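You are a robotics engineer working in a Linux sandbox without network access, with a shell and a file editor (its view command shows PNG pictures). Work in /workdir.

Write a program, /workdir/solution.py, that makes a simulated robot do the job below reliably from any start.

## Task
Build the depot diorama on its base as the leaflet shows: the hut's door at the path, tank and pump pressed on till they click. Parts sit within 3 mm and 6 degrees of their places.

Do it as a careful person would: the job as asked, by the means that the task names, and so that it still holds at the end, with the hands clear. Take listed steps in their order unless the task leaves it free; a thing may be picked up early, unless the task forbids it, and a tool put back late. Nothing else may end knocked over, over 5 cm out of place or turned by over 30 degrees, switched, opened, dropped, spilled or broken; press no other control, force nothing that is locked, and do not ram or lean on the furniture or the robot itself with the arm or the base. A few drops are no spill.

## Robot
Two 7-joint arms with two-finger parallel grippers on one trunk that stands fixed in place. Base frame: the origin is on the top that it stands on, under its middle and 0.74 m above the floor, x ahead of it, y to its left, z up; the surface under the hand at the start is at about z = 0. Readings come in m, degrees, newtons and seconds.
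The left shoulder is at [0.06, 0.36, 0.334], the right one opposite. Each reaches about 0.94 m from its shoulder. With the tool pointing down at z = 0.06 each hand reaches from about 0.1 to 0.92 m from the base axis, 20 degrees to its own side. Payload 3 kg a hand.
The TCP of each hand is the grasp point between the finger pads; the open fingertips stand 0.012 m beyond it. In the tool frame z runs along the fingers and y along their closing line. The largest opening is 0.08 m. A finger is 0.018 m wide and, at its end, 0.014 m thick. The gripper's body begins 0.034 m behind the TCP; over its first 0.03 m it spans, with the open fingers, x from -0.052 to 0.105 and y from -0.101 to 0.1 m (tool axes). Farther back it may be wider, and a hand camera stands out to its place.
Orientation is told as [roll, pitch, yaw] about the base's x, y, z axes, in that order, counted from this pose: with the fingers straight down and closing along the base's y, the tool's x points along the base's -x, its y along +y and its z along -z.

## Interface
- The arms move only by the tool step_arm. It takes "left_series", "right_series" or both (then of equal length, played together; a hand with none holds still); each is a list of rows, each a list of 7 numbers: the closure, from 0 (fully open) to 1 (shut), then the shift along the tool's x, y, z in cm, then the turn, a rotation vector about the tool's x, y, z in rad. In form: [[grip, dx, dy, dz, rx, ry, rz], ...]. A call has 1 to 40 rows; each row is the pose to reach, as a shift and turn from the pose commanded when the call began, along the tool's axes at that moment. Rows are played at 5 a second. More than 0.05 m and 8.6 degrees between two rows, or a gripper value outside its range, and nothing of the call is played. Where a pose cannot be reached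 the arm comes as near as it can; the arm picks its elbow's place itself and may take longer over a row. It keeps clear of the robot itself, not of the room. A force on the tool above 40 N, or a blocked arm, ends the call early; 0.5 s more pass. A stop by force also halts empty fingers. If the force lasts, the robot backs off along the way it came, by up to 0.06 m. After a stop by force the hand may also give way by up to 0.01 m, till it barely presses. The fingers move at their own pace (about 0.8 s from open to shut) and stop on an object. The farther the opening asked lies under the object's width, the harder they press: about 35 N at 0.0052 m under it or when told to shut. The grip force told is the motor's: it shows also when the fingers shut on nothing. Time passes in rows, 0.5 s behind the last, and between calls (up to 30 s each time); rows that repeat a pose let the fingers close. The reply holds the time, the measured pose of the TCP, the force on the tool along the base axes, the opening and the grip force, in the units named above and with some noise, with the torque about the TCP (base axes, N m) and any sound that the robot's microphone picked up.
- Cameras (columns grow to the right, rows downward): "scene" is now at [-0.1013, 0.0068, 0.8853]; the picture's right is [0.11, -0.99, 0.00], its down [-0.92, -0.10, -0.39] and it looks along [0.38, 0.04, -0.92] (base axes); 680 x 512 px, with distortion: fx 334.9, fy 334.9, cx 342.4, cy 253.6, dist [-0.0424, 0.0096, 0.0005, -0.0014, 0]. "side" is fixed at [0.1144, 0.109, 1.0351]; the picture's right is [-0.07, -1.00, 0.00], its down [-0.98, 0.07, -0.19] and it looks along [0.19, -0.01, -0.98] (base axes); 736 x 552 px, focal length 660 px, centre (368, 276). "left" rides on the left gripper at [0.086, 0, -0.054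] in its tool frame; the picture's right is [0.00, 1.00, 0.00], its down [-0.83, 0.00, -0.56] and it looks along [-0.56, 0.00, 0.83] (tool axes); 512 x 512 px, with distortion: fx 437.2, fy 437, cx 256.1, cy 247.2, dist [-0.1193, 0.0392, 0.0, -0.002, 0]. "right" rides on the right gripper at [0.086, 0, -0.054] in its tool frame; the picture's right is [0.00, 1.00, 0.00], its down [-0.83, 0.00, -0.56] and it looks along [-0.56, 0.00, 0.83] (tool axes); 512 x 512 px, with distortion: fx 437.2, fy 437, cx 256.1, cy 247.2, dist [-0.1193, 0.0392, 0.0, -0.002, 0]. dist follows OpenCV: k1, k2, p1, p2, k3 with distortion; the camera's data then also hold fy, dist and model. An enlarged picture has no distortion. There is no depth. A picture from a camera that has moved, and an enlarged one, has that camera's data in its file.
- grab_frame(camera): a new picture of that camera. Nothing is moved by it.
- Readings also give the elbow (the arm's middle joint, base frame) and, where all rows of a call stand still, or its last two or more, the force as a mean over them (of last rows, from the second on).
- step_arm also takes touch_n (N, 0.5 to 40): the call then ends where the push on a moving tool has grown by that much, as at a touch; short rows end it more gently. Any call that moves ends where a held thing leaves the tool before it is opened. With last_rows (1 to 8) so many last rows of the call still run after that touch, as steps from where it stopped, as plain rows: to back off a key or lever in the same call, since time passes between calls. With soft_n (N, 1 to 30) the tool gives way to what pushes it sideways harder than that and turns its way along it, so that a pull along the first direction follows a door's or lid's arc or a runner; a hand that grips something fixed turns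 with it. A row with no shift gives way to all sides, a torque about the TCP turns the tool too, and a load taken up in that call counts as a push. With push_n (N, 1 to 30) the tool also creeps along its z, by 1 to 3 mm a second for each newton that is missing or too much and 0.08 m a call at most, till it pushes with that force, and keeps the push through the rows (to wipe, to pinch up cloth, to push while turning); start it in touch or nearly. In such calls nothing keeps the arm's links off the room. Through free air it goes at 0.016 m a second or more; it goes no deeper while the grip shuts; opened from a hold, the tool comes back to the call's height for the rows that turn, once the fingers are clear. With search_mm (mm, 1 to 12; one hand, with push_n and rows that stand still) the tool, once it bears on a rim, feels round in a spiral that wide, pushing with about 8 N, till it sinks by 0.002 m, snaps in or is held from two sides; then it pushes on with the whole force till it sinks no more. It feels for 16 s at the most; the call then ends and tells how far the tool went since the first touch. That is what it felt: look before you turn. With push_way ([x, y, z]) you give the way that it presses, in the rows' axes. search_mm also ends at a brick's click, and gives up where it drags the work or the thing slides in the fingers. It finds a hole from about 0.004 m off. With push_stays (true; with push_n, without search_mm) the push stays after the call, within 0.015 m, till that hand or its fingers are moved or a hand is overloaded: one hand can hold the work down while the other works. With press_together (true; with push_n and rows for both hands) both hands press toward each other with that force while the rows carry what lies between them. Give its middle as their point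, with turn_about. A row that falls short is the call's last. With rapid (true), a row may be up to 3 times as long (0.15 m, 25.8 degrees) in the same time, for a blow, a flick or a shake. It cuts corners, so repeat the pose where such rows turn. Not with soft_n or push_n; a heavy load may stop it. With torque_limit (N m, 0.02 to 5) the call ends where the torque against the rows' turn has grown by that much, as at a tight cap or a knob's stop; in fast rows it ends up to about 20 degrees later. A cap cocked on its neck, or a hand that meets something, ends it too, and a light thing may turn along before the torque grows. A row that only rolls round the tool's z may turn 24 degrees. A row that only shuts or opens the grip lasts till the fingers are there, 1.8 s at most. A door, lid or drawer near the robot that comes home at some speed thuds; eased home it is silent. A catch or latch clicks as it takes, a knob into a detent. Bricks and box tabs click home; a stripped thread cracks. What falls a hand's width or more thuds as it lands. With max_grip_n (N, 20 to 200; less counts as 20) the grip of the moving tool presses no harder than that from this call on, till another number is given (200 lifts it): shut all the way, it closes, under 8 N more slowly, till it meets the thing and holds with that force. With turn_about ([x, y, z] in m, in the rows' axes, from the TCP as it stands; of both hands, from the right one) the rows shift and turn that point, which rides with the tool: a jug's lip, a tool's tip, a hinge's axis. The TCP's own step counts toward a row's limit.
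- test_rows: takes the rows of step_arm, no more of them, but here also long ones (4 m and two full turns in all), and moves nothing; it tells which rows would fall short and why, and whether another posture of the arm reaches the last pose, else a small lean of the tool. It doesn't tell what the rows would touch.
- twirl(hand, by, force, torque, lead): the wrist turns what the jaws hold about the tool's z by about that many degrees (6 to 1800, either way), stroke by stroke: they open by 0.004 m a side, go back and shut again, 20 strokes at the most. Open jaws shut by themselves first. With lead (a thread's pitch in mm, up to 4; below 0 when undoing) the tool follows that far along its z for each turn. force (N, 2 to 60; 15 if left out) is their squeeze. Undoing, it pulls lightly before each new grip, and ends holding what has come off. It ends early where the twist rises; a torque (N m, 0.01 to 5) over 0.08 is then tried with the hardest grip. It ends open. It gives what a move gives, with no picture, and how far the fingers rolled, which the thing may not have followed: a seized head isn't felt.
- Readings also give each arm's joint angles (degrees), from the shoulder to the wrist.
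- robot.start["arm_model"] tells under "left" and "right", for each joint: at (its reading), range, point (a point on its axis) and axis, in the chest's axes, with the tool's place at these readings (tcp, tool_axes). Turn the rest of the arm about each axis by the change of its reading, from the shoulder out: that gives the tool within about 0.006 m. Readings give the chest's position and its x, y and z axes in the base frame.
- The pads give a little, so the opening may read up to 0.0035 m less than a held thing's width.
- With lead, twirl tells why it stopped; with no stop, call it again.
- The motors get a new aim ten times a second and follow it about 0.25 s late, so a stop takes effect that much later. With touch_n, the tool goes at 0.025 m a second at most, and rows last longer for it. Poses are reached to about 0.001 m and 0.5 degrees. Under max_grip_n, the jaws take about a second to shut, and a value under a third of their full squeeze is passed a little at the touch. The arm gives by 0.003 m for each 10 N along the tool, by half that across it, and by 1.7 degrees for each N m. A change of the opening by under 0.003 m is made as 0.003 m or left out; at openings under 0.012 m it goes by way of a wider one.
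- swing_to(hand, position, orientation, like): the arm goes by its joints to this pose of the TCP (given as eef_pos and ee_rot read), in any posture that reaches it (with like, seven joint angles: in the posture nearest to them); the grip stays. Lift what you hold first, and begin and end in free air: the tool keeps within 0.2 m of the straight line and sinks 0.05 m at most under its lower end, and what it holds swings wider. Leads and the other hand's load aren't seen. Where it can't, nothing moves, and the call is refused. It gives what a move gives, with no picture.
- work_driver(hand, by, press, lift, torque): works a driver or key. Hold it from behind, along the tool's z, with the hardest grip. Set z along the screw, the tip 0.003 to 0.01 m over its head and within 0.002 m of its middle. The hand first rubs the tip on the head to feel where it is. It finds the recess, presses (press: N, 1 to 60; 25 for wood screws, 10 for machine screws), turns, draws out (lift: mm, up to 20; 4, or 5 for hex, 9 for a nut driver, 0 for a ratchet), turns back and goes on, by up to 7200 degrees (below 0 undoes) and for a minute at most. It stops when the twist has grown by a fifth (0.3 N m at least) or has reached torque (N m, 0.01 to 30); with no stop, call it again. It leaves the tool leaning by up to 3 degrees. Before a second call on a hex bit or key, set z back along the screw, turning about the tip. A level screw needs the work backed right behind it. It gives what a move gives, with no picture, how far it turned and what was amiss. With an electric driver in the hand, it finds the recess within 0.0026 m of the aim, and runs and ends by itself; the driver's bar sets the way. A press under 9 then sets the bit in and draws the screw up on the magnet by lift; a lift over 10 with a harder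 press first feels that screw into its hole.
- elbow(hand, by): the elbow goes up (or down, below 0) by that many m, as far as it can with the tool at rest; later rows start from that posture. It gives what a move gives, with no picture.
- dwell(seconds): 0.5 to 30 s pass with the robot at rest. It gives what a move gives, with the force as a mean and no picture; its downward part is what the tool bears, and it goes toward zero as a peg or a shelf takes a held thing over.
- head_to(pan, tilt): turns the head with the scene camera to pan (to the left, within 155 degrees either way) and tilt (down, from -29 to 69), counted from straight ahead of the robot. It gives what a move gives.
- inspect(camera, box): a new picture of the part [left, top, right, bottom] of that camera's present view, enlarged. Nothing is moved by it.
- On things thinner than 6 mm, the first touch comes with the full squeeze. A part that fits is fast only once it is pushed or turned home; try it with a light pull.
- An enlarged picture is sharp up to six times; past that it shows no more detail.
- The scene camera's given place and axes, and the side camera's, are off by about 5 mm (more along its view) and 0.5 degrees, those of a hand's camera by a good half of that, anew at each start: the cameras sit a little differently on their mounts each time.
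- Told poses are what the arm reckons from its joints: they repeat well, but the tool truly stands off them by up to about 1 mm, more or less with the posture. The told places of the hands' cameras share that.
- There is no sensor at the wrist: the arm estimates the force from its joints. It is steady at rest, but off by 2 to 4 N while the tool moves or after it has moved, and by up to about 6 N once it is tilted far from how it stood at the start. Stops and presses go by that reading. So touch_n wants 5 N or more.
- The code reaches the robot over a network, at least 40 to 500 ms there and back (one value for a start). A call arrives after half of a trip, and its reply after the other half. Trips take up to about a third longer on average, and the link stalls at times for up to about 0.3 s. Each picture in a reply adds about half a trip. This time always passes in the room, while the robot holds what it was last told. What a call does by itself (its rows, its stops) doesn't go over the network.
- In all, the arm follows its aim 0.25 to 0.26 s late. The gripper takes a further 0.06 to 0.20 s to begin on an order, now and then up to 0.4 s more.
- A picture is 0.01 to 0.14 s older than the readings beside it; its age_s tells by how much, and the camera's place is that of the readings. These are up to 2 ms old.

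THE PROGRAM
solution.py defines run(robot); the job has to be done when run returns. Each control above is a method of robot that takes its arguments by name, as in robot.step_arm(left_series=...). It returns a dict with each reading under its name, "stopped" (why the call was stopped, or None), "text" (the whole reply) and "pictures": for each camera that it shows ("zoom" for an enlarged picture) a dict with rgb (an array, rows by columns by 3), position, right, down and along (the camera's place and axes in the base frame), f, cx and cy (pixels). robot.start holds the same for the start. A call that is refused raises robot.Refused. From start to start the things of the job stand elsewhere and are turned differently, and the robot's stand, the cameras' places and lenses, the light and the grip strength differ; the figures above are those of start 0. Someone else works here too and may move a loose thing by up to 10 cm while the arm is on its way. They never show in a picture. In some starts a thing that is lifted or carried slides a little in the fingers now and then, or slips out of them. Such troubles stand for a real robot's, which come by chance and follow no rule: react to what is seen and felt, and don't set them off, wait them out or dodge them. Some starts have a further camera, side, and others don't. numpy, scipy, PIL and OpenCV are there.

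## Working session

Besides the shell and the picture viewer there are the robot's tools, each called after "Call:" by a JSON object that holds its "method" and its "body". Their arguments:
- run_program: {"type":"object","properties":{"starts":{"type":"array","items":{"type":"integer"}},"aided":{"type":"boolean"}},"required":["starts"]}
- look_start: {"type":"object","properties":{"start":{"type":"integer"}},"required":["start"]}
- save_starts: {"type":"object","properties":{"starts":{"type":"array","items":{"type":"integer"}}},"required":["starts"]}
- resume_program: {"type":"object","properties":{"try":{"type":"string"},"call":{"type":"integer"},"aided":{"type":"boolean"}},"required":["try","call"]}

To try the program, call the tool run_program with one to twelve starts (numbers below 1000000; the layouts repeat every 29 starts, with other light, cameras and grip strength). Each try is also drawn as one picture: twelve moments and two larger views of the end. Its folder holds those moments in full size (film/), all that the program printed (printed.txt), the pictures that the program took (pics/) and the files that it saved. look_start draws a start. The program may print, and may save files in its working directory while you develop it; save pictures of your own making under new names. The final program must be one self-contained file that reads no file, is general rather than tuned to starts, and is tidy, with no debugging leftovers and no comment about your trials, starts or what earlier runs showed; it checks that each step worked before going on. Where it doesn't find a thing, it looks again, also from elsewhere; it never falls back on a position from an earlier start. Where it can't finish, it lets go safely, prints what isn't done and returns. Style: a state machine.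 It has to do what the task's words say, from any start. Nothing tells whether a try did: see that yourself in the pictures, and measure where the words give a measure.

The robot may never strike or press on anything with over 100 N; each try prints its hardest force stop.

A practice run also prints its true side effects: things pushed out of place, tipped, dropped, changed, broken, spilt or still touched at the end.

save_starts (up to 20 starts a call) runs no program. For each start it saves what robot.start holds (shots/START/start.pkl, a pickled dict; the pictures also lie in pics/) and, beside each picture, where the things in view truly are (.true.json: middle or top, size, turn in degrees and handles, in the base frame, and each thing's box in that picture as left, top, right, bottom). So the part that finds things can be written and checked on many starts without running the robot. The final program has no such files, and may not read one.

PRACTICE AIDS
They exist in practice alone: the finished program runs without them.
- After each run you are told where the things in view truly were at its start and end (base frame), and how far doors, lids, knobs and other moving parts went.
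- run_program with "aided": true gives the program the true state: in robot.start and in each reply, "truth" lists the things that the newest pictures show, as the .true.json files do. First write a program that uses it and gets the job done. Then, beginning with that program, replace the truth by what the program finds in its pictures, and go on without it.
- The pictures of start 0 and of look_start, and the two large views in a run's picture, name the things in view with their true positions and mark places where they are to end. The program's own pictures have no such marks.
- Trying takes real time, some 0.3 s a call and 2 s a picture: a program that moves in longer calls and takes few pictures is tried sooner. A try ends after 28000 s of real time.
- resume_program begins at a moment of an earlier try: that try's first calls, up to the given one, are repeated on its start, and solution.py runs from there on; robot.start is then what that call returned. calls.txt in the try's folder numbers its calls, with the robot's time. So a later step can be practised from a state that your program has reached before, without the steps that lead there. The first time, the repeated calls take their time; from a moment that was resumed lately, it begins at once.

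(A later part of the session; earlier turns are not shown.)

```bash
cd /workdir; cat src/a_head.py src/l_build.py
```

```text
"""Builds the depot diorama in the order of its leaflet.

The kit is found in the head and hand cameras by matching solid models of its
parts. Each part is picked, measured in the hand, aimed at its seat by sight
and eased home by touch. A state machine (class Builder) runs the steps and
checks each of them.
"""
import collections
import copy
import enum
import itertools

import cv2
import numpy as np
from scipy.sparse.csgraph import dijkstra
from scipy.spatial import ConvexHull, cKDTree
from scipy.spatial.distance import cdist
from scipy.spatial.transform import Rotation

MM = 0.001
HANDS = ('left', 'right')
X, Y, Z = np.eye(3)
inverse = np.linalg.inv


# ---------------------------------------------------------------- geometry

def unit(v):
    v = np.asarray(v, float)
    return v / (np.linalg.norm(v, axis=-1, keepdims=True) + 1e-12)


def frame(rot=None, at=(0, 0, 0)):
    pose = np.eye(4)
    if rot is not None:
        pose[:3, :3] = rot
    pose[:3, 3] = at
    return pose


def shift(x=0.0, y=0.0, z=0.0):
    return frame(at=(x, y, z))


def turn(axis, degrees):
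    return frame(cv2.Rodrigues(unit(axis) * np.radians(degrees))[0])


def apply(pose, points):
    return np.asarray(points) @ pose[:3, :3].T + pose[:3, 3]


def from_twist(v):
    return frame(cv2.Rodrigues(np.array(v[3:6], float))[0], v[:3])


def to_twist(pose):
    return np.r_[pose[:3, 3], Rotation.from_matrix(pose[:3, :3]).as_rotvec()]


def gap(a, b):
    """Distance (m) and angle (degrees) between two poses."""
    v = to_twist(inverse(a) @ b)
    return np.linalg.norm(v[:3]), np.degrees(np.linalg.norm(v[3:]))


def blend(a, b, share):
    return a @ from_twist(to_twist(inverse(a) @ b) * share)


def angle_between(u, v):
    return np.degrees(np.arccos(np.clip(unit(u) @ unit(v), -1, 1)))


def swing_onto(u, v):
    """The smallest turn that takes direction u to direction v."""
    axis = np.cross(unit(u), unit(v))
    if np.linalg.norm(axis) < 1e-9:
        axis = np.cross(u, X if abs(unit(u)[0]) < 0.9 else Y)
    return turn(axis, angle_between(u, v))


def about(point, rotation):
    return frame(at=point) @ rotation @ frame(at=-np.asarray(point))


def other(hand):
    return HANDS[1 - HANDS.index(hand)]
# --------------------------------------------------------- the state machine

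class State(enum.Enum):
    SURVEY = 'find the base, the boards and the parts'
    ARRANGE = 'see whether every seat on the base will have room for a hand'
    SLIDE = 'slide the base a little to make that room'
    CHOOSE = 'take up the next step of the leaflet'
    LOCATE = 'see the part and the base from near by'
    PLAN = 'choose the hand and the grip'
    REACH = 'go to the part and check that it is still there'
    GRASP = 'grip it and lift it'
    CARRY = 'bring it to its goal'
    EYE = 'see whether it still sits in the fingers as it was gripped'
    WITNESS = 'see from the side how it sits in the fingers'
    OFFER = 'hold it out to the other hand'
    REST = 'put it down'
    AIM = 'line it up with its seat'
    INSERT = 'ease it in and push it home'
    VERIFY = 'see that it is in before letting go'
    RELEASE = 'let go and back off'
    CHECK = 'see that it sits in its place'
    PRESS = 'press it home with the fingertips'
    INSPECT = 'look over the whole diorama'
    RECOVER = 'get clear after a trouble'
    FINISH = 'clear the hands away and report'


PATIENCE = 8
# By how many steps a step is put off when it has failed so often.
DELAYS = (0, 1.5, 3.5, len(STEPS))
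HOVER = 2.5 * MM
SLENDER = ('pipe', 'tree', 'pole')


class Builder:
    """Each state is the method of its name; it returns the next state, or raises Trouble."""

    def __init__(self, robot):
        self.rig = Rig(robot)
        self.room = Room(self.rig.arms)
        self.crew = Crew(self.rig, self.room)
        self.built, self.troubles, self.rounds = {}, 0, collections.Counter()
        self.step = self.wanted = self.part = self.move = self.offered = None
        self.base_at_first = self.way_out = self.on_support = self.home = None
        self.barred, self.inspected, self.presses = [], set(), 0
        self.felt_home = self.doubted = self.witnessed = False
        self.state = State.SURVEY

    def run(self):
        while self.state is not None:
            self.state = self.advance()

    def advance(self):
        try:
            return getattr(self, self.state.name.lower())()
        except Trouble as trouble:
            print(f'Could not {self.state.value}: {trouble}.')
            self.troubles += trouble.gravity
            return State.RECOVER if self.troubles < 2 * PATIENCE else State.FINISH

    @property
    def hand(self):
        return self.move.hand

    @property
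    def tool(self):
        return self.rig.tool(self.hand)

    @property
    def in_hand(self):
        """The held part's pose in the tool's frame."""
        return self.crew.loads[self.hand][1]

    @property
    def support(self):
        return self.room.named(self.step.support)

    @property
    def up(self):
        return self.room.base.pose[:3, 2]

    def planner(self, caution=None):
        caution = caution or CAUTIONS[self.troubles >= 3]
        return Planner(self.rig, self.room, self.part, self.step, self.barred, self.offered, caution=caution)

    def survey(self):
        self.crew.calibrate()
        for view in list(self.crew.overview()):
            self.room.note_clutter(view)
        for thing in self.room.things:
            if thing.kind != 'leaflet' and not thing.seen:
                any(thing.seen for _ in self.crew.comb(thing))
        return State.ARRANGE

    def arrange(self):
        base = self.part = self.room.base
        self.crew.sharpen(base)
        self.base_at_first = base.pose if self.base_at_first is None else self.base_at_first
        pose = handier_base(self.rig, self.room, self.base_at_first)
        self.move = pose is not None and self.planner().best_move(base.pose, Goals('seat', LIFT, [(0, pose)]), MOST_COST)
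        return State.REACH if self.move else State.CHOOSE

    def slide(self):
        tool, base = self.tool, self.room.base
        way = [pose @ inverse(self.in_hand) for pose in walk(self.room, self.move.goal)]
        stopped = self.rig.glide(self.hand, [shift(z=tool[2, 3] - pose[2, 3]) @ pose for pose in way], pace=0.004, touch_n=30)
        base.put(self.tool @ self.in_hand, 8 * MM)
        self.way_out, self.troubles = None, self.troubles + 2
        self.crew.let_go(self.hand, self.move.leave.opening)
        if stopped:
            raise Trouble('the base met something')
        return State.ARRANGE if self.troubles < PATIENCE else State.CHOOSE

    def choose(self):
        left = [step for step in STEPS if step not in self.built]
        ready = [step for step in left if self.rounds[step] < len(DELAYS)
                 and not any(s.kind in step.needs for s in left) and not any(step.kind in s.needs for s in self.built)]
        self.step = min(ready, key=lambda step: STEPS.index(step) + DELAYS[self.rounds[step]], default=None)
        self.part, self.barred, self.troubles = None, [], 0
        if self.step is None:
            return State.INSPECT
        self.rounds[self.step] += 1
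        self.wanted = self.room.loose(self.step.kind)
        return State.LOCATE

    def locate(self):
        self.part = self.wanted
        self.crew.sharpen(self.room.base)
        self.crew.sharpen(self.part)
        return State.PLAN

    def plan(self):
        planner = self.planner()
        move = planner.plan()
        if move is None and self.offered is None:
            self.part, move = planner.clearing() or (self.part, None)
            if move is None and self.part.pose[2, 2] < 0.98:
                move = planner.shifting()
        if move is None:
            self.part.blur = max(self.part.blur, 1.1 * SHARP)
            raise Trouble(f'no grip on the {self.part.kind} has room', gravity=3)
        self.move = move
        return State.REACH

    def reach(self):
        part, take, planned = self.part, self.move.take, self.part.pose
        self.barred.append((self.hand, take.tool))
        self.rig.set_jaws(self.hand, take.opening)
        self.crew.travel(self.hand, take.empty)
        if self.offered is None:
            self.crew.scan(self.hand)
        else:
            view = self.rig.view(self.hand, closely=True)
            view.screens += self.rig.hand_bodies(self.offered.hand)
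            fit = fit_pose(part.solid, planned, [view], self.room.bodies(part), 4 * MM, leeway(1, 1, 2, 2), slack=SLACK[part.kind])
            part.put(fit.pose if fit.quality > 0.5 else planned, MM)
        if not part.found:
            raise Trouble(f'the {part.kind} is gone from its place')
        point = apply(inverse(planned) @ take.tool, 3 * MM * Z)
        change = offset_from(part.pose, planned, point)
        if np.linalg.norm(change[:3]) > 8 * MM or np.linalg.norm(change[3:]) > 0.2:
            raise Trouble(f'the {part.kind} has been moved')
        planner = self.planner(CAUTIONS[-1])
        take.tool = planner.off_floor(nudged(take.tool, change * [1, 1, 1, 0, 0, 1], 3 * MM * Z), self.move.grip.width)
        if take.tool is None or planner.hand_room(take.tool, self.move.grip, LIFT) is None:
            raise Trouble(f'there is no room at the {part.kind}')
        return State.GRASP

    def grasp(self):
        rig, hand, part, goal = self.rig, self.hand, self.part, self.move.take.tool
        self.way_out = goal @ shift(z=-BACK_OFF)
        rig.glide(hand, [self.way_out, goal @ shift(z=-0.7 * BACK_OFF)], pace=0.012)
        stopped = rig.glide(hand, [goal], pace=0.005, touch_n=7)
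        if gap(self.tool, goal)[0] > 2.5 * MM:
            raise Trouble(f'the fingers did not get round the {part.kind}: {stopped}')
        rig.set_jaws(hand, self.move.grip.width + 3 * MM, 0)
        amiss = abs(rig.opening(hand) + 0.5 * MM - self.move.grip.width) > 3 * MM
        if not self.crew.holds(hand) or (amiss and self.move.purpose != 'shift'):
            rig.set_jaws(hand, self.move.take.opening)
            raise Trouble(f'the fingers did not close on the {part.kind}')
        miss = inverse(self.tool) @ goal
        self.crew.loads[hand] = part.solid, shift(y=-miss[1, 3]) @ miss @ inverse(self.move.grip.pose)
        if part is self.room.base:
            return State.SLIDE
        self.doubted = self.move.purpose == 'seat' and (part.held or part.pose[2, 2] < 0.98)
        part.held, self.witnessed = True, False
        if self.offered is not None:
            giver, opening, self.offered, self.way_out = self.offered.hand, self.offered.leave.opening, None, None
            self.crew.let_go(giver, opening)
            self.crew.park(giver)
        else:
            self.way_out = shift(z=LIFT) @ self.tool
            if rig.glide(hand, [self.way_out], pace=0.005, touch_n=25):
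                raise Trouble(f'the {part.kind} did not come up')
        return State.CARRY if self.measure_held([rig.view(hand)]).quality > 0.45 else State.WITNESS

    def fit_held(self, views, slip=None):
        """Fits the held part in views: near its known pose in the fingers, or loosely after a slip from that."""
        part, tool = self.part, self.tool
        wobble = 0.4 if self.witnessed or part.kind in WALLS + ('roof', 'trestle', 'fence') else 4
        slip, slide, swivel = (np.eye(4), 0.15 if self.witnessed else 0.5, wobble) if slip is None else (slip, 4, 6)
        start = tool @ slip @ self.in_hand
        prior = held_leeway(tool, apply(start, part.solid.centre), (slide, 0.3, slide), (wobble, swivel, wobble))
        reach = (2 + 2 * slide) * MM
        return fit_pose(part.solid, start, views, self.room.bodies(part), reach, prior, slack=SLACK[part.kind])

    def note_held(self, pose):
        if not self.crew.holds(self.hand):
            raise Trouble(f'the {self.part.kind} has slipped out')
        self.crew.loads[self.hand] = self.part.solid, inverse(self.tool) @ pose
        self.part.put(pose, MM)

    def measure_held(self, views):
        fit = self.fit_held(views)
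        self.doubted |= gap(fit.pose, self.tool @ self.in_hand)[0] > 1.2 * MM
        self.note_held(fit.pose)
        return fit

    def has_slid(self, views):
        """Measures the held part by its own hand's camera, and tells whether it seems to have slid."""
        fit = self.measure_held(views)
        slides = SLIDES[:1] if fit.quality > 0.88 else SLIDES
        return fit.quality < 0.55 or any(self.fit_held(views, slip).beats(fit, 0.5) for slip in slides)

    def carry(self):
        self.way_out, before = None, self.tool
        self.crew.sharpen(self.room.base)
        move = self.planner().delivery(self.move, Grip(self.part.solid, inverse(self.in_hand)))
        if move is None:
            raise Trouble(f'the {self.part.kind} sits badly in the fingers', gravity=3)
        self.move, self.on_support = move, inverse(self.support.pose) @ move.goal
        self.crew.travel(self.hand, move.leave.posture if move.purpose == 'offer' else move.leave.laden)
        self.witnessed &= gap(before, self.tool)[0] < 0.08
        return State.EYE

    def eye(self):
        views, purpose = [self.rig.view(self.hand)], self.move.purpose
        self.doubted |= self.has_slid(views) or (purpose == 'seat' and self.part.kind in SLENDER)
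        if self.doubted and not self.witnessed:
            return State.WITNESS
        if purpose == 'seat':
            self.sight(views, 4 * MM)
        return {'seat': State.AIM, 'offer': State.OFFER}.get(purpose, State.REST)

    def study_held(self):
        """Measures the held part from two sides, however it may have slid."""
        views = [self.rig.view(self.hand)] + self.crew.side_views(self.hand, self.part)
        best = kept = self.fit_held(views)
        for slips, enough in ((SLIDES, 0.9), (SWIVELS, 0.62)):
            for fit in (self.fit_held(views, slip) for slip in slips if best.quality < enough):
                best = fit if fit.beats(kept, 0.3) and fit.quality > max(best.quality, 0.4) else best
        self.note_held(best.pose)
        if best is not kept:
            self.note_held(self.fit_held(views, np.eye(4)).pose)

    def witness(self):
        self.way_out, self.troubles = None, self.troubles + 0.25
        self.study_held()
        self.doubted, self.witnessed = False, True
        return State.CARRY

    def offer(self):
        self.move.leave.tool, self.move.leave.posture = self.tool, self.rig.posture(self.hand)
        self.offered = self.move
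        return State.PLAN

    def rest(self):
        self.way_out, goal = self.tool, self.move.goal @ inverse(self.in_hand)
        self.rig.glide(self.hand, [shift(z=8 * MM) @ goal], pace=0.005, touch_n=6)
        self.rig.glide(self.hand, [shift(z=-MM) @ goal], pace=0.0015, touch_n=5)
        self.part.put(self.tool @ self.in_hand, 5 * MM)
        self.part.held, self.way_out = False, None
        self.crew.let_go(self.hand, self.move.leave.opening)
        self.crew.scan(self.hand)
        self.troubles += 1
        return State.LOCATE if self.troubles < PATIENCE else State.CHOOSE

    def sight(self, views, reach):
        """Measures the support in views from the present posture, and notes the tool's pose that seats the part."""
        self.room.follow(self.support, views, reach)
        if not self.support.found:
            raise Trouble('the base is not where it was')
        self.home = self.support.pose @ self.on_support @ inverse(self.in_hand)

    def aim(self):
        rig, hand, solid, self.way_out = self.rig, self.hand, self.part.solid, self.tool
        rim = self.step.depth - self.step.misfit(self.on_support)[1]
        self.crew.ease(hand, shift(*self.up * (rim + 8 * MM)) @ self.home, self.up, 0.6 * MM)
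        foot = padded(apply(self.tool @ self.in_hand, solid.outer[solid.outer[:, 2] < 3 * MM]), 0.015)
        views = [rig.view(hand)] + ([rig.view(hand, foot)] if rig.zoom_box(hand, foot) else [])
        if self.has_slid(views) and not self.witnessed:
            raise Trouble(f'the {self.part.kind} may have slid in the fingers')
        self.sight(views, 1.5 * MM)
        self.crew.ease(hand, shift(*self.up * (rim + HOVER)) @ self.home, self.up)
        return State.INSERT

    def shortfall(self):
        return (self.tool[:3, 3] - self.home[:3, 3]) @ self.up

    def insert(self):
        rig, hand, step, up, rim = self.rig, self.hand, self.step, self.up, self.shortfall() - HOVER
        entered, fully = max(rim - 5 * MM, 0.45 * rim), step.misfit(self.on_support)[1] < MM
        self.way_out, clicks = shift(*up * LIFT) @ self.tool, rig.clicks
        rig.glide(hand, [shift(*up * -min(9 * MM, self.shortfall())) @ self.tool], pace=0.0015, touch_n=6)
        if self.shortfall() > entered and self.crew.holds(hand):
            rig.push(hand, -up, 12, search_mm=2 if self.troubles < 1.5 else 4)
        if self.shortfall() > entered and rig.clicks == clicks:
            raise Trouble(f'the {step.kind} does not go in')
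        rig.glide(hand, [shift(*up * -max(self.shortfall() + 4 * MM * fully, 0)) @ self.tool], pace=0.003, touch_n=10)
        if fully:
            rig.push(hand, -up, 30 if step.clicks else 12)
        self.felt_home = rig.clicks > clicks if step.clicks else fully and abs(self.shortfall()) < 1.5 * MM
        return State.RELEASE if self.felt_home else State.VERIFY

    def verify(self):
        step = self.step
        self.study_held()
        aside, above, askew = step.misfit(inverse(self.support.pose) @ self.part.pose)
        allowed = step.depth if step.clicks else max(step.misfit(self.on_support)[1] + 3.5 * MM, step.depth - 0.015)
        if aside > 4 * MM or above > allowed or askew > 8:
            raise Trouble(f'the {step.kind} is not in its seat')
        return State.RELEASE

    def release(self):
        self.part.put(self.tool @ self.in_hand, 2 * MM, self.support)
        self.part.held, self.way_out, self.presses = False, None, 0
        self.crew.let_go(self.hand, self.move.leave.opening)
        return State.CHECK

    def check(self):
        part, step = self.part, self.step
        part.built = True
        fit = self.room.seated(part, step, [self.rig.view(self.hand)])
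        if fit.quality < 0.55 or not self.felt_home:
            fit = self.room.seated(part, step, [self.crew.look_at(part.centre, 0.22, part)])
        aside, above, askew = step.misfit(inverse(self.support.pose) @ fit.pose)
        there = fit.quality > 0.45 and aside < 3 * MM and askew < 6
        if self.felt_home if step.clicks else there and above < (3 * MM if self.felt_home else 1.2 * MM):
            self.built[step] = part
            return State.CHOOSE
        if there and self.presses < 2:
            return State.PRESS
        part.put(fit.pose, 2 * SHARP, self.room.base)
        part.built, part.seen = False, fit.quality > 0.45
        raise Trouble(f'the {part.kind} does not sit right')

    def press(self):
        self.presses += 1
        move = self.planner().pressing()
        if move is None:
            raise Trouble(f'no hand gets on top of the {self.part.kind}')
        rig, self.move, clicks = self.rig, move, self.rig.clicks
        self.crew.travel(self.hand, move.leave.empty)
        rig.set_jaws(self.hand, 0)
        fit = self.room.seated(self.part, self.step, [rig.view(self.hand)])
        top = self.part.solid.high[2] * Z
        goal = shift(*apply(fit.pose, top) - apply(move.leave.tool, TIP_LENGTH * Z)) @ move.leave.tool
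        self.way_out = shift(z=LIFT) @ goal
        self.crew.ease(self.hand, shift(z=6 * MM) @ goal, Z, 0.6 * MM)
        rig.glide(self.hand, [shift(z=-self.step.depth) @ goal], pace=0.002, touch_n=7)
        rig.push(self.hand, -Z, 30 if self.step.clicks else 12, seconds=2)
        proud = apply(inverse(self.support.pose @ self.step.seat) @ self.tool, TIP_LENGTH * Z)[2] - top[2]
        self.felt_home = rig.clicks > clicks or proud < 1.2 * MM
        rig.glide(self.hand, [self.way_out, goal @ shift(z=-BACK_OFF)], pace=0.008)
        self.way_out = None
        return State.CHECK

    def inspect(self):
        unseen = [step for step in self.built if step not in self.inspected]
        self.inspected.update(unseen)
        view = self.crew.look_at(self.room.base.centre + 0.03 * Z, 0.42) if unseen else None
        for step in unseen:
            part = self.built[step]
            if self.room.seated(part, step, [view]).quality > 0.55:
                continue
            fit = self.room.seated(part, step, [self.crew.look_at(part.centre, 0.25, part)])
            if fit.quality < 0.4 and fit.points > 40:
                part.built = part.seen = False
                del self.built[step]
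        return State.CHOOSE if unseen else State.FINISH

    def recover(self):
        part, way_out, self.way_out = self.part, self.way_out, None
        for hand in HANDS:
            if self.crew.loads[hand] and not self.crew.holds(hand):
                self.room.lose(part, self.rig.tool(hand) @ self.crew.loads[hand][1])
                self.crew.loads[hand], self.offered = (), None
        if way_out is not None:
            self.rig.glide(self.hand, [frame(self.tool[:3, :3], way_out[:3, 3])], pace=0.005, touch_n=25)
        if self.offered is not None:
            self.crew.park(other(self.offered.hand))
            self.move, self.offered = self.offered, None
        if part is None:
            return State.CHOOSE
        if part.held and self.troubles < PATIENCE + 3:
            self.move.purpose = self.move.purpose if self.troubles < PATIENCE else None
            self.barred.append((self.hand, self.move.leave.tool))
            self.doubted, self.witnessed = True, False
            return State.CARRY
        if part.held:
            self.room.lose(part, self.tool @ self.in_hand)
            self.crew.set_down(self.hand)
        if self.troubles >= PATIENCE:
            part.built = False
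            return State.CHOOSE
        return State.ARRANGE if part is self.room.base else State.CHECK if part.built else State.LOCATE

    def finish(self):
        for hand in sorted(HANDS, key=lambda h: not self.crew.loads[h]):
            try:
                self.crew.set_down(hand)
                self.crew.park(hand)
            except Trouble as trouble:
                print(f'Could not clear the {hand} hand away: {trouble}.')
        left = [step.kind for step in STEPS if step not in self.built]
        print(f'Not done: {", ".join(left)}.' if left else 'The diorama is built.')


def run(robot):
    Builder(robot).run()
```

```bash
cd /workdir; cat src/k_crew.py src/e_rig.py
```

```text
# ------------------------------------------------- going about and looking

# How a part may have slid between the pads, in the tool's frame.
SLIDES = [shift(x=x * MM, z=z * MM) @ turn(Y, angle)
          for x, z, angle in ((0, 0, 0), (0, 6, 0), (-6, 0, 0), (6, 0, 0), (0, 2, -8), (0, 2, 8))]
SWIVELS = [shift(x=x * MM, z=z * MM) @ turn(Y, angle) for angle in sorted(range(-84, 85, 12), key=abs)
           for x, z in ((0, 0), (0, 12), (-9, 5), (9, 5))]


def held_leeway(tool, centre, shifts, turns):
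    """The information matrix of a held part known to so many mm and degrees along the tool's axes."""
    back = tool[:3, :3].T
    slopes = np.block([[back, back @ np.cross(centre - tool[:3, 3], np.eye(3)).T], [np.zeros((3, 3)), back]])
    return slopes.T @ np.diag(1 / np.r_[np.multiply(shifts, MM), np.radians(turns)] ** 2) @ slopes


def padded(points, margin):
    return (points[:, None] + block(*[(-margin, margin)] * 3)).reshape(-1, 3)


def cheapest(choices, count):
    return sorted(choices, key=lambda choice: choice[0])[:count]


class Crew:
    """The arms and cameras at work in the room."""

    def __init__(self, rig, room):
        self.rig, self.room = rig, room
        self.loads = dict.fromkeys(HANDS, ())
        self.seen_at_start = dict(rig.frames)

    def space(self, hand):
        rival = other(hand)
        more = [apply(self.rig.tool(rival), hand_skin(self.rig.opening(rival), self.rig.opening(rival)))]
        if self.loads[rival]:
            solid, pose = self.loads[rival]
            more.append(apply(self.rig.tool(rival) @ pose, solid.skin))
        return Space(self.rig, hand, Obstacles(self.room, more=more), self.rig.posture(rival))

    def swing(self, hand, goal):
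        """Takes an arm to a posture by a way that is clear; by another one where the arm won't go along."""
        rig, longest = self.rig, 1.0
        if np.abs(rig.posture(hand) - goal).max() < 0.03:
            return
        space, load = self.space(hand), load_balls(rig.opening(hand), *self.loads[hand])
        for attempt in range(5):
            route = space.route(rig.posture(hand), goal, load, 0.03 * attempt)
            if route is not None:
                if all(rig.swing(hand, leg) for a, b in zip(route, route[1:]) for leg in space.legs(a, b, longest)):
                    return
                longest *= 0.7
        if np.any(np.greater(gap(rig.tool(hand), space.arm.tool(goal)), (0.015, 3))):
            raise Trouble(f'there is no clear way for the {hand} arm', gravity=2)

    def parked(self, hand):
        return np.abs(self.rig.posture(hand) - PARK[hand]).max() < 0.3

    def park(self, hand):
        if not self.parked(hand):
            self.swing(hand, PARK[hand])

    def travel(self, hand, goal):
        """Takes an arm to a posture; the other one first gets out of the way, unless it holds something."""
        if not self.loads[other(hand)]:
            self.park(other(hand))
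        self.swing(hand, goal)

    def ease(self, hand, goal, away, within=0.35 * MM):
        """Brings the tool exactly to a pose. Its joints stick in tiny moves, so it backs away for each correction."""
        for _ in range(3):
            stopped = self.rig.glide(hand, [shift(*away * 4 * MM) @ goal] * 2 + [goal], pace=0.012, touch_n=9)
            if stopped:
                raise Trouble(f'the {hand} hand was stopped on its way')
            miss = offset_from(goal, self.rig.tool(hand), np.zeros(3))
            if np.linalg.norm(np.cross(miss[:3], away)) < within and np.linalg.norm(miss[3:]) < within / 0.06:
                return
        if np.any(np.greater(gap(self.rig.tool(hand), goal), (2.5 * MM, 2))):
            raise Trouble(f'the {hand} hand falls short')

    def holds(self, hand):
        return self.rig.opening(hand) > 1.5 * MM

    def let_go(self, hand, opening):
        self.rig.set_jaws(hand, min(self.rig.opening(hand) + 4 * MM, opening), opening)
        self.loads[hand] = ()
        self.rig.glide(hand, [self.rig.tool(hand) @ shift(z=-BACK_OFF)], pace=0.008)

    def set_down(self, hand):
        """Lowers what a hand holds till it touches, and lets go of it there."""
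        if self.loads[hand]:
            tool = self.rig.tool(hand)
            self.rig.glide(hand, [shift(z=-tool[2, 3]) @ tool], pace=0.004, touch_n=6)
            self.let_go(hand, self.rig.opening(hand) + 0.012)

    def calibrate(self):
        """Finds how each hand's camera sits, from the fingers in its first picture."""
        for hand in HANDS:
            view, tool = self.seen_at_start[hand], self.rig.tool(hand)
            fingers, palm = self.rig.hand_bodies(hand)
            fit = fit_pose(fingers[0], tool, [view], [palm], 7 * MM, leeway(3, 3, 0.3, 0.3))
            if fit.quality > 0.35:
                view.camera.learn(view, fingers[0], fit, tool, leeway(0.3, 0.3, 2, 2))

    def scan(self, name, points=None):
        """Takes a picture and brings the room up to date by it."""
        view = self.rig.view(name, points)
        self.room.review(view)
        self.room.search(view, self.room.missing())
        return view

    def stations(self, hand, point, stances, fault):
        """(cost, hand, posture) of places from which a hand's camera sees a point.

        stances lists (distance, tilt of the tool, cost); fault tells the cost of an eye's place.
        """
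        rival, found = other(hand), []
        space = self.space(hand) if self.loads[rival] else Space(self.rig, hand, Obstacles(self.room), PARK[rival])
        load, now = load_balls(self.rig.opening(hand), *self.loads[hand]), self.rig.posture(hand)
        for (distance, tilt, cost), yaw in itertools.product(stances, range(0, 360, 30)):
            tool = turn(Z, yaw) @ frame(DOWN) @ turn(Y, tilt)
            camera = tool @ self.rig.mount[hand]
            place = shift(*point - apply(camera, distance * Z))
            postures, costs = space.postures(place @ tool, load)
            if len(postures):
                costs += 0.35 * np.linalg.norm((postures - now) * JOINT_EFFORT, axis=1) + (not self.parked(rival))
                found.append((costs.min() + cost + fault((place @ camera)[:3, 3]), hand, postures[costs.argmin()]))
        return found

    def look_at(self, point, distance=0.27, thing=None):
        """Brings the handiest camera near a point, where it sees the thing there, and scans what it shows."""
        def fault(eye):
            if thing is None:
                return 0
            return 9 - 6 * (shown_share(thing.solid, thing.pose, eye, around) + min(broadside(thing.solid, thing.pose, eye), 0.5))

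        around = self.room.bodies(thing) + [(MAST, np.eye(4))]
        stances = [(distance + farther, tilt, 12 * farther + abs(tilt - 10) / 60)
                   for farther in (0, 0.08, 0.2) for tilt in (-15, 0, 17, 34)]
        choices = [choice for hand in HANDS if not self.loads[other(hand)]
                   for choice in self.stations(hand, point, stances, fault)]
        if not choices:
            raise Trouble('no camera gets near')
        _, hand, posture = cheapest(choices, 1)[0]
        self.travel(hand, posture)
        return self.scan(hand)

    def side_views(self, holder, part):
        """Another camera's view of a held part, lined up by the fingers that hold it, if such a view can be had."""
        def fault(eye):
            shown = shown_share(part.solid, part.pose, eye, around + [fingers]), shown_share(*fingers, eye, around)
            across = abs(unit(eye - part.centre) @ tool[:3, 1])
            return 12 - 6 * sum(shown) + 10 * max(0.65 - across, 0) if min(shown) > 0.1 else np.inf

        rig, hand, tool = self.rig, other(holder), self.rig.tool(holder)
        fingers, palm = rig.hand_bodies(holder)
        arm = Balls(rig.balls(holder)[~HAND_BALLS], BALL_SIZE[~HAND_BALLS] + 0.008)
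        around = self.room.bodies(part) + [palm, (arm, np.eye(4)), (MAST, np.eye(4))]
        stances = [(distance, tilt, 2 * distance) for distance in (0.36, 0.5, 0.65, 0.8) for tilt in (-15, -26, -36)]
        choices = self.stations(hand, (part.centre + tool[:3, 3]) / 2, stances, fault)
        points = np.vstack([apply(part.pose, part.solid.outer), apply(tool, [-0.02 * Z])])
        for cost, camera, posture in cheapest(choices, 2) + [(fault(rig.frames['scene'].eye), 'scene', PARK[hand])]:
            if cost == np.inf:
                continue
            try:
                self.swing(hand, posture)
            except Trouble:
                continue
            view = rig.view(camera, padded(points, 0.015), closely=True)
            fit = fit_pose(*fingers, [view], self.room.bodies() + [palm], 0.012, leeway(4, 4, 0.2, 0.2), slack=0.3 * MM)
            if fit.quality > 0.35:
                view.told = tool @ inverse(fit.pose) @ view.told
                view.screens += [fingers, palm]
                return [view]
        return []

    def overview(self):
        """Scans the table from above, with the arms out of the way; yields each view."""
        for hand in sorted(HANDS, key=lambda h: -self.rig.tool(h)[2, 3]):
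            self.park(hand)
        yield self.scan('scene')
        head = self.rig.frames['scene']
        middle = (self.room.base.centre if self.room.base.local is not None else head.on_level(head.size / 2, 0))[1]
        for x, y in itertools.product((0.18, 0.5), (middle - 0.28, middle + 0.17)):
            yield self.scan('scene', slab(x, y, 0.4, 0.5, 0, 0))
        for hand in HANDS:
            yield self.scan(hand)

    def comb(self, thing):
        """Looks over the table from near by, outward from where a thing is likeliest; yields each view."""
        room = self.room
        board = room.named('hut board' if thing.kind in WALLS + ('roof',) else 'yard board')
        likeliest = next((t.centre for t in (thing, board, room.base) if t.local is not None), TABLE_MIDDLE)[:2]
        spots = likeliest + lattice((-0.6, -1.2), (0.61, 1.21), 0.2).reshape(-1, 2)
        spots = spots[(np.abs(spots[:, 0] - 0.32) < 0.38) & (room.beyond(thing, spots) < 0.05)]
        for spot in sorted(spots, key=lambda s: np.linalg.norm(s - likeliest)):
            try:
                view = self.look_at(np.r_[spot, 0.02], 0.36)
            except Trouble:
                continue
            if thing.kind not in FIXTURES and np.linalg.norm(spot - likeliest) < 0.3:
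                room.search(view, [thing], leaning=True)
            yield view

    def sharpen(self, thing):
        """Makes sure that a thing has been seen from near by."""
        while not thing.found:
            self.find(thing.host if thing.seen else thing)
        if thing.blur > SHARP:
            sighted = thing.local
            self.look_at(thing.centre, 0.23 + 0.85 * thing.solid.radius, thing)
            if thing.local is sighted and thing.seen and not thing.known:
                self.room.refute(thing)
            if not thing.found:
                raise Trouble(f'the {thing.kind} is not where it was seen', gravity=0.5)

    def find(self, thing):
        """Searches till a thing is found: where it is likeliest, from above, then all over the table."""
        near = self.comb(thing)
        views = itertools.chain(itertools.islice(near, 1), self.overview(), near)
        while not thing.seen:
            if next(views, None) is None:
                raise Trouble(f'the {thing.kind} is nowhere to be seen', gravity=8)
# ------------------------------------------------------------ the controls

FULL_OPENING = 0.08
GIVE = 0.3 * MM  # of the arm, for each newton along the tool


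class Trouble(Exception):
    """A step did not go as it should. The graver that is, the less often it is tried again."""

    def __init__(self, what, gravity=1):
        super().__init__(what)
        self.gravity = gravity


class Rig:
    """The robot's controls in terms of poses, with its latest readings."""

    def __init__(self, robot):
        self.robot, self.readings = robot, dict(robot.start, pictures=None)
        self.arms = {hand: Arm(hand, robot.start) for hand in HANDS}
        self.closure = {hand: max(0.0, 1 - self.opening(hand) / FULL_OPENING) for hand in HANDS}
        self.cameras = {name: Camera(name) for name in HANDS + ('scene',)}
        self.frames = {name: View(robot.start['pictures'][name], camera) for name, camera in self.cameras.items()}
        self.trim, self.clicks = dict.fromkeys(HANDS, np.eye(4)), 0
        self.mount = {hand: inverse(self.tool(hand)) @ self.frames[hand].told for hand in HANDS}

    def call(self, control, **arguments):
        try:
            reply = getattr(self.robot, control)(**arguments)
        except self.robot.Refused as refusal:
            raise Trouble(f'{control} was refused: {refusal}') from None
        self.readings.update(reply, pictures=None)
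        self.clicks += any(sound in str(reply.get('heard')) for sound in ('click', 'snap'))
        return reply

    def tool(self, hand):
        """The tool's pose by the arm's readings, trimmed to agree with its camera's last picture."""
        rot = Rotation.from_euler('xyz', self.readings[hand + '_ee_rot'], degrees=True).as_matrix()
        return frame(rot @ DOWN, self.readings[hand + '_eef_pos']) @ self.trim[hand]

    def posture(self, hand):
        return self.arms[hand].posture(self.readings[hand + '_joint angles'])

    def opening(self, hand):
        return self.readings[hand + '_opening']

    def force(self, hand):
        return np.array(self.readings[hand + '_force'])

    def glide(self, hand, poses, pace=0.02, **options):
        """Moves the tool in straight lines through poses, by pace (m) a row. Tells why it stopped, if it did."""
        back = inverse(self.tool(hand))
        rows, last = [], np.zeros(6)
        for pose in poses:
            goal = to_twist(back @ pose)
            way, angle = np.linalg.norm((goal - last).reshape(2, 3), axis=1)
            count = int(max(way / pace, angle / min(0.13, 8 * pace))) + 1
            rows += list(np.linspace(last, goal, count + 1)[1:])
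            last = goal
        done = np.eye(4)
        for first in range(0, len(rows), 40):
            steps = [to_twist(inverse(done) @ from_twist(row)) for row in rows[first:first + 40]]
            series = [[self.closure[hand], *(100 * s[:3]).tolist(), *s[3:].tolist()] for s in steps]
            stopped = self.call('step_arm', **{hand + '_series': series}, **options)['stopped']
            if stopped:
                return stopped
            done = done @ from_twist(steps[-1])
        return None

    def set_jaws(self, hand, *openings, **options):
        """Takes the fingers through these openings with the tool at rest."""
        closures = [float(np.clip(1 - opening / FULL_OPENING, 0, 1)) for opening in openings]
        self.closure[hand] = closures[-1]
        self.call('step_arm', **{hand + '_series': [[c] + [0.0] * 6 for c in closures + closures[-1:]]}, **options)

    def push(self, hand, way, force, seconds=1.0, **options):
        """Lets the tool creep along a way till it pushes with a force, then takes the push off again."""
        rows = [[self.closure[hand]] + [0.0] * 6] * int(5 * seconds)
        self.call('step_arm', **{hand + '_series': rows}, push_n=force,
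                  push_way=(way @ self.tool(hand)[:3, :3]).tolist(), **options)
        excess = -self.force(hand) @ way - 3
        if excess > 2:
            self.glide(hand, [shift(*-way * GIVE * excess) @ self.tool(hand)], pace=0.005)

    def swing(self, hand, posture):
        """Swings an arm toward a posture, and tells whether it is there now."""
        arm = self.arms[hand]
        tool = arm.tool(posture)
        angles = Rotation.from_matrix(tool[:3, :3] @ DOWN).as_euler('xyz', degrees=True)
        try:
            reply = self.call('swing_to', hand=hand, position=tool[:3, 3].tolist(), orientation=angles.tolist(),
                              like=arm.reading(posture).tolist())
        except Trouble:
            return False
        if reply['stopped']:
            raise Trouble(reply['stopped'])
        return gap(self.tool(hand), tool)[0] < 0.015 and np.abs(self.posture(hand) - posture).max() < 0.3

    def balls(self, hand):
        arm = self.arms[hand]
        return arm.balls(arm.frames(self.posture(hand)))[0]

    def hand_bodies(self, hand):
        return [(make_fingers(self.opening(hand) / MM), self.tool(hand)), (PALM, self.tool(hand))]

    def zoom_box(self, name, points):
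        whole = self.frames[name]
        if name in HANDS:
            whole.told = self.tool(name) @ self.mount[name]
        pixels = np.clip(whole.project(points), 0, whole.size)
        share = np.clip((np.ptp(pixels, axis=0) / whole.size).max() + 0.04, 0.17, 1)
        half = share * whole.size / 2
        middle = np.clip((pixels.min(0) + pixels.max(0)) / 2, half, whole.size - half)
        return np.r_[middle - half, middle + half].round().astype(int).tolist() if share < 0.85 else None

    def view(self, name, points=None, closely=False):
        """A new picture; with points, enlarged on them. It hides what is near the other hand, unless closely."""
        box = None if points is None else self.zoom_box(name, points)
        if box:
            view = View(self.call('inspect', camera=name, box=box)['pictures']['zoom'], self.cameras[name])
        else:
            view = View(self.call('grab_frame', camera=name)['pictures'][name], self.cameras[name])
            self.frames[name].told = view.told
        if name in HANDS:
            self.trim[name] = self.trim[name] @ inverse(self.tool(name)) @ view.told @ inverse(self.mount[name])
            view.screens = self.hand_bodies(name)
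        for hand in HANDS:
            shown = BALL_LINK < 5 if hand == name else ~(HAND_BALLS & closely)
            view.screens.append((Balls(self.balls(hand)[shown], BALL_SIZE[shown] + 0.008), np.eye(4)))
        view.screens.append((MAST, np.eye(4)))
        return view
```

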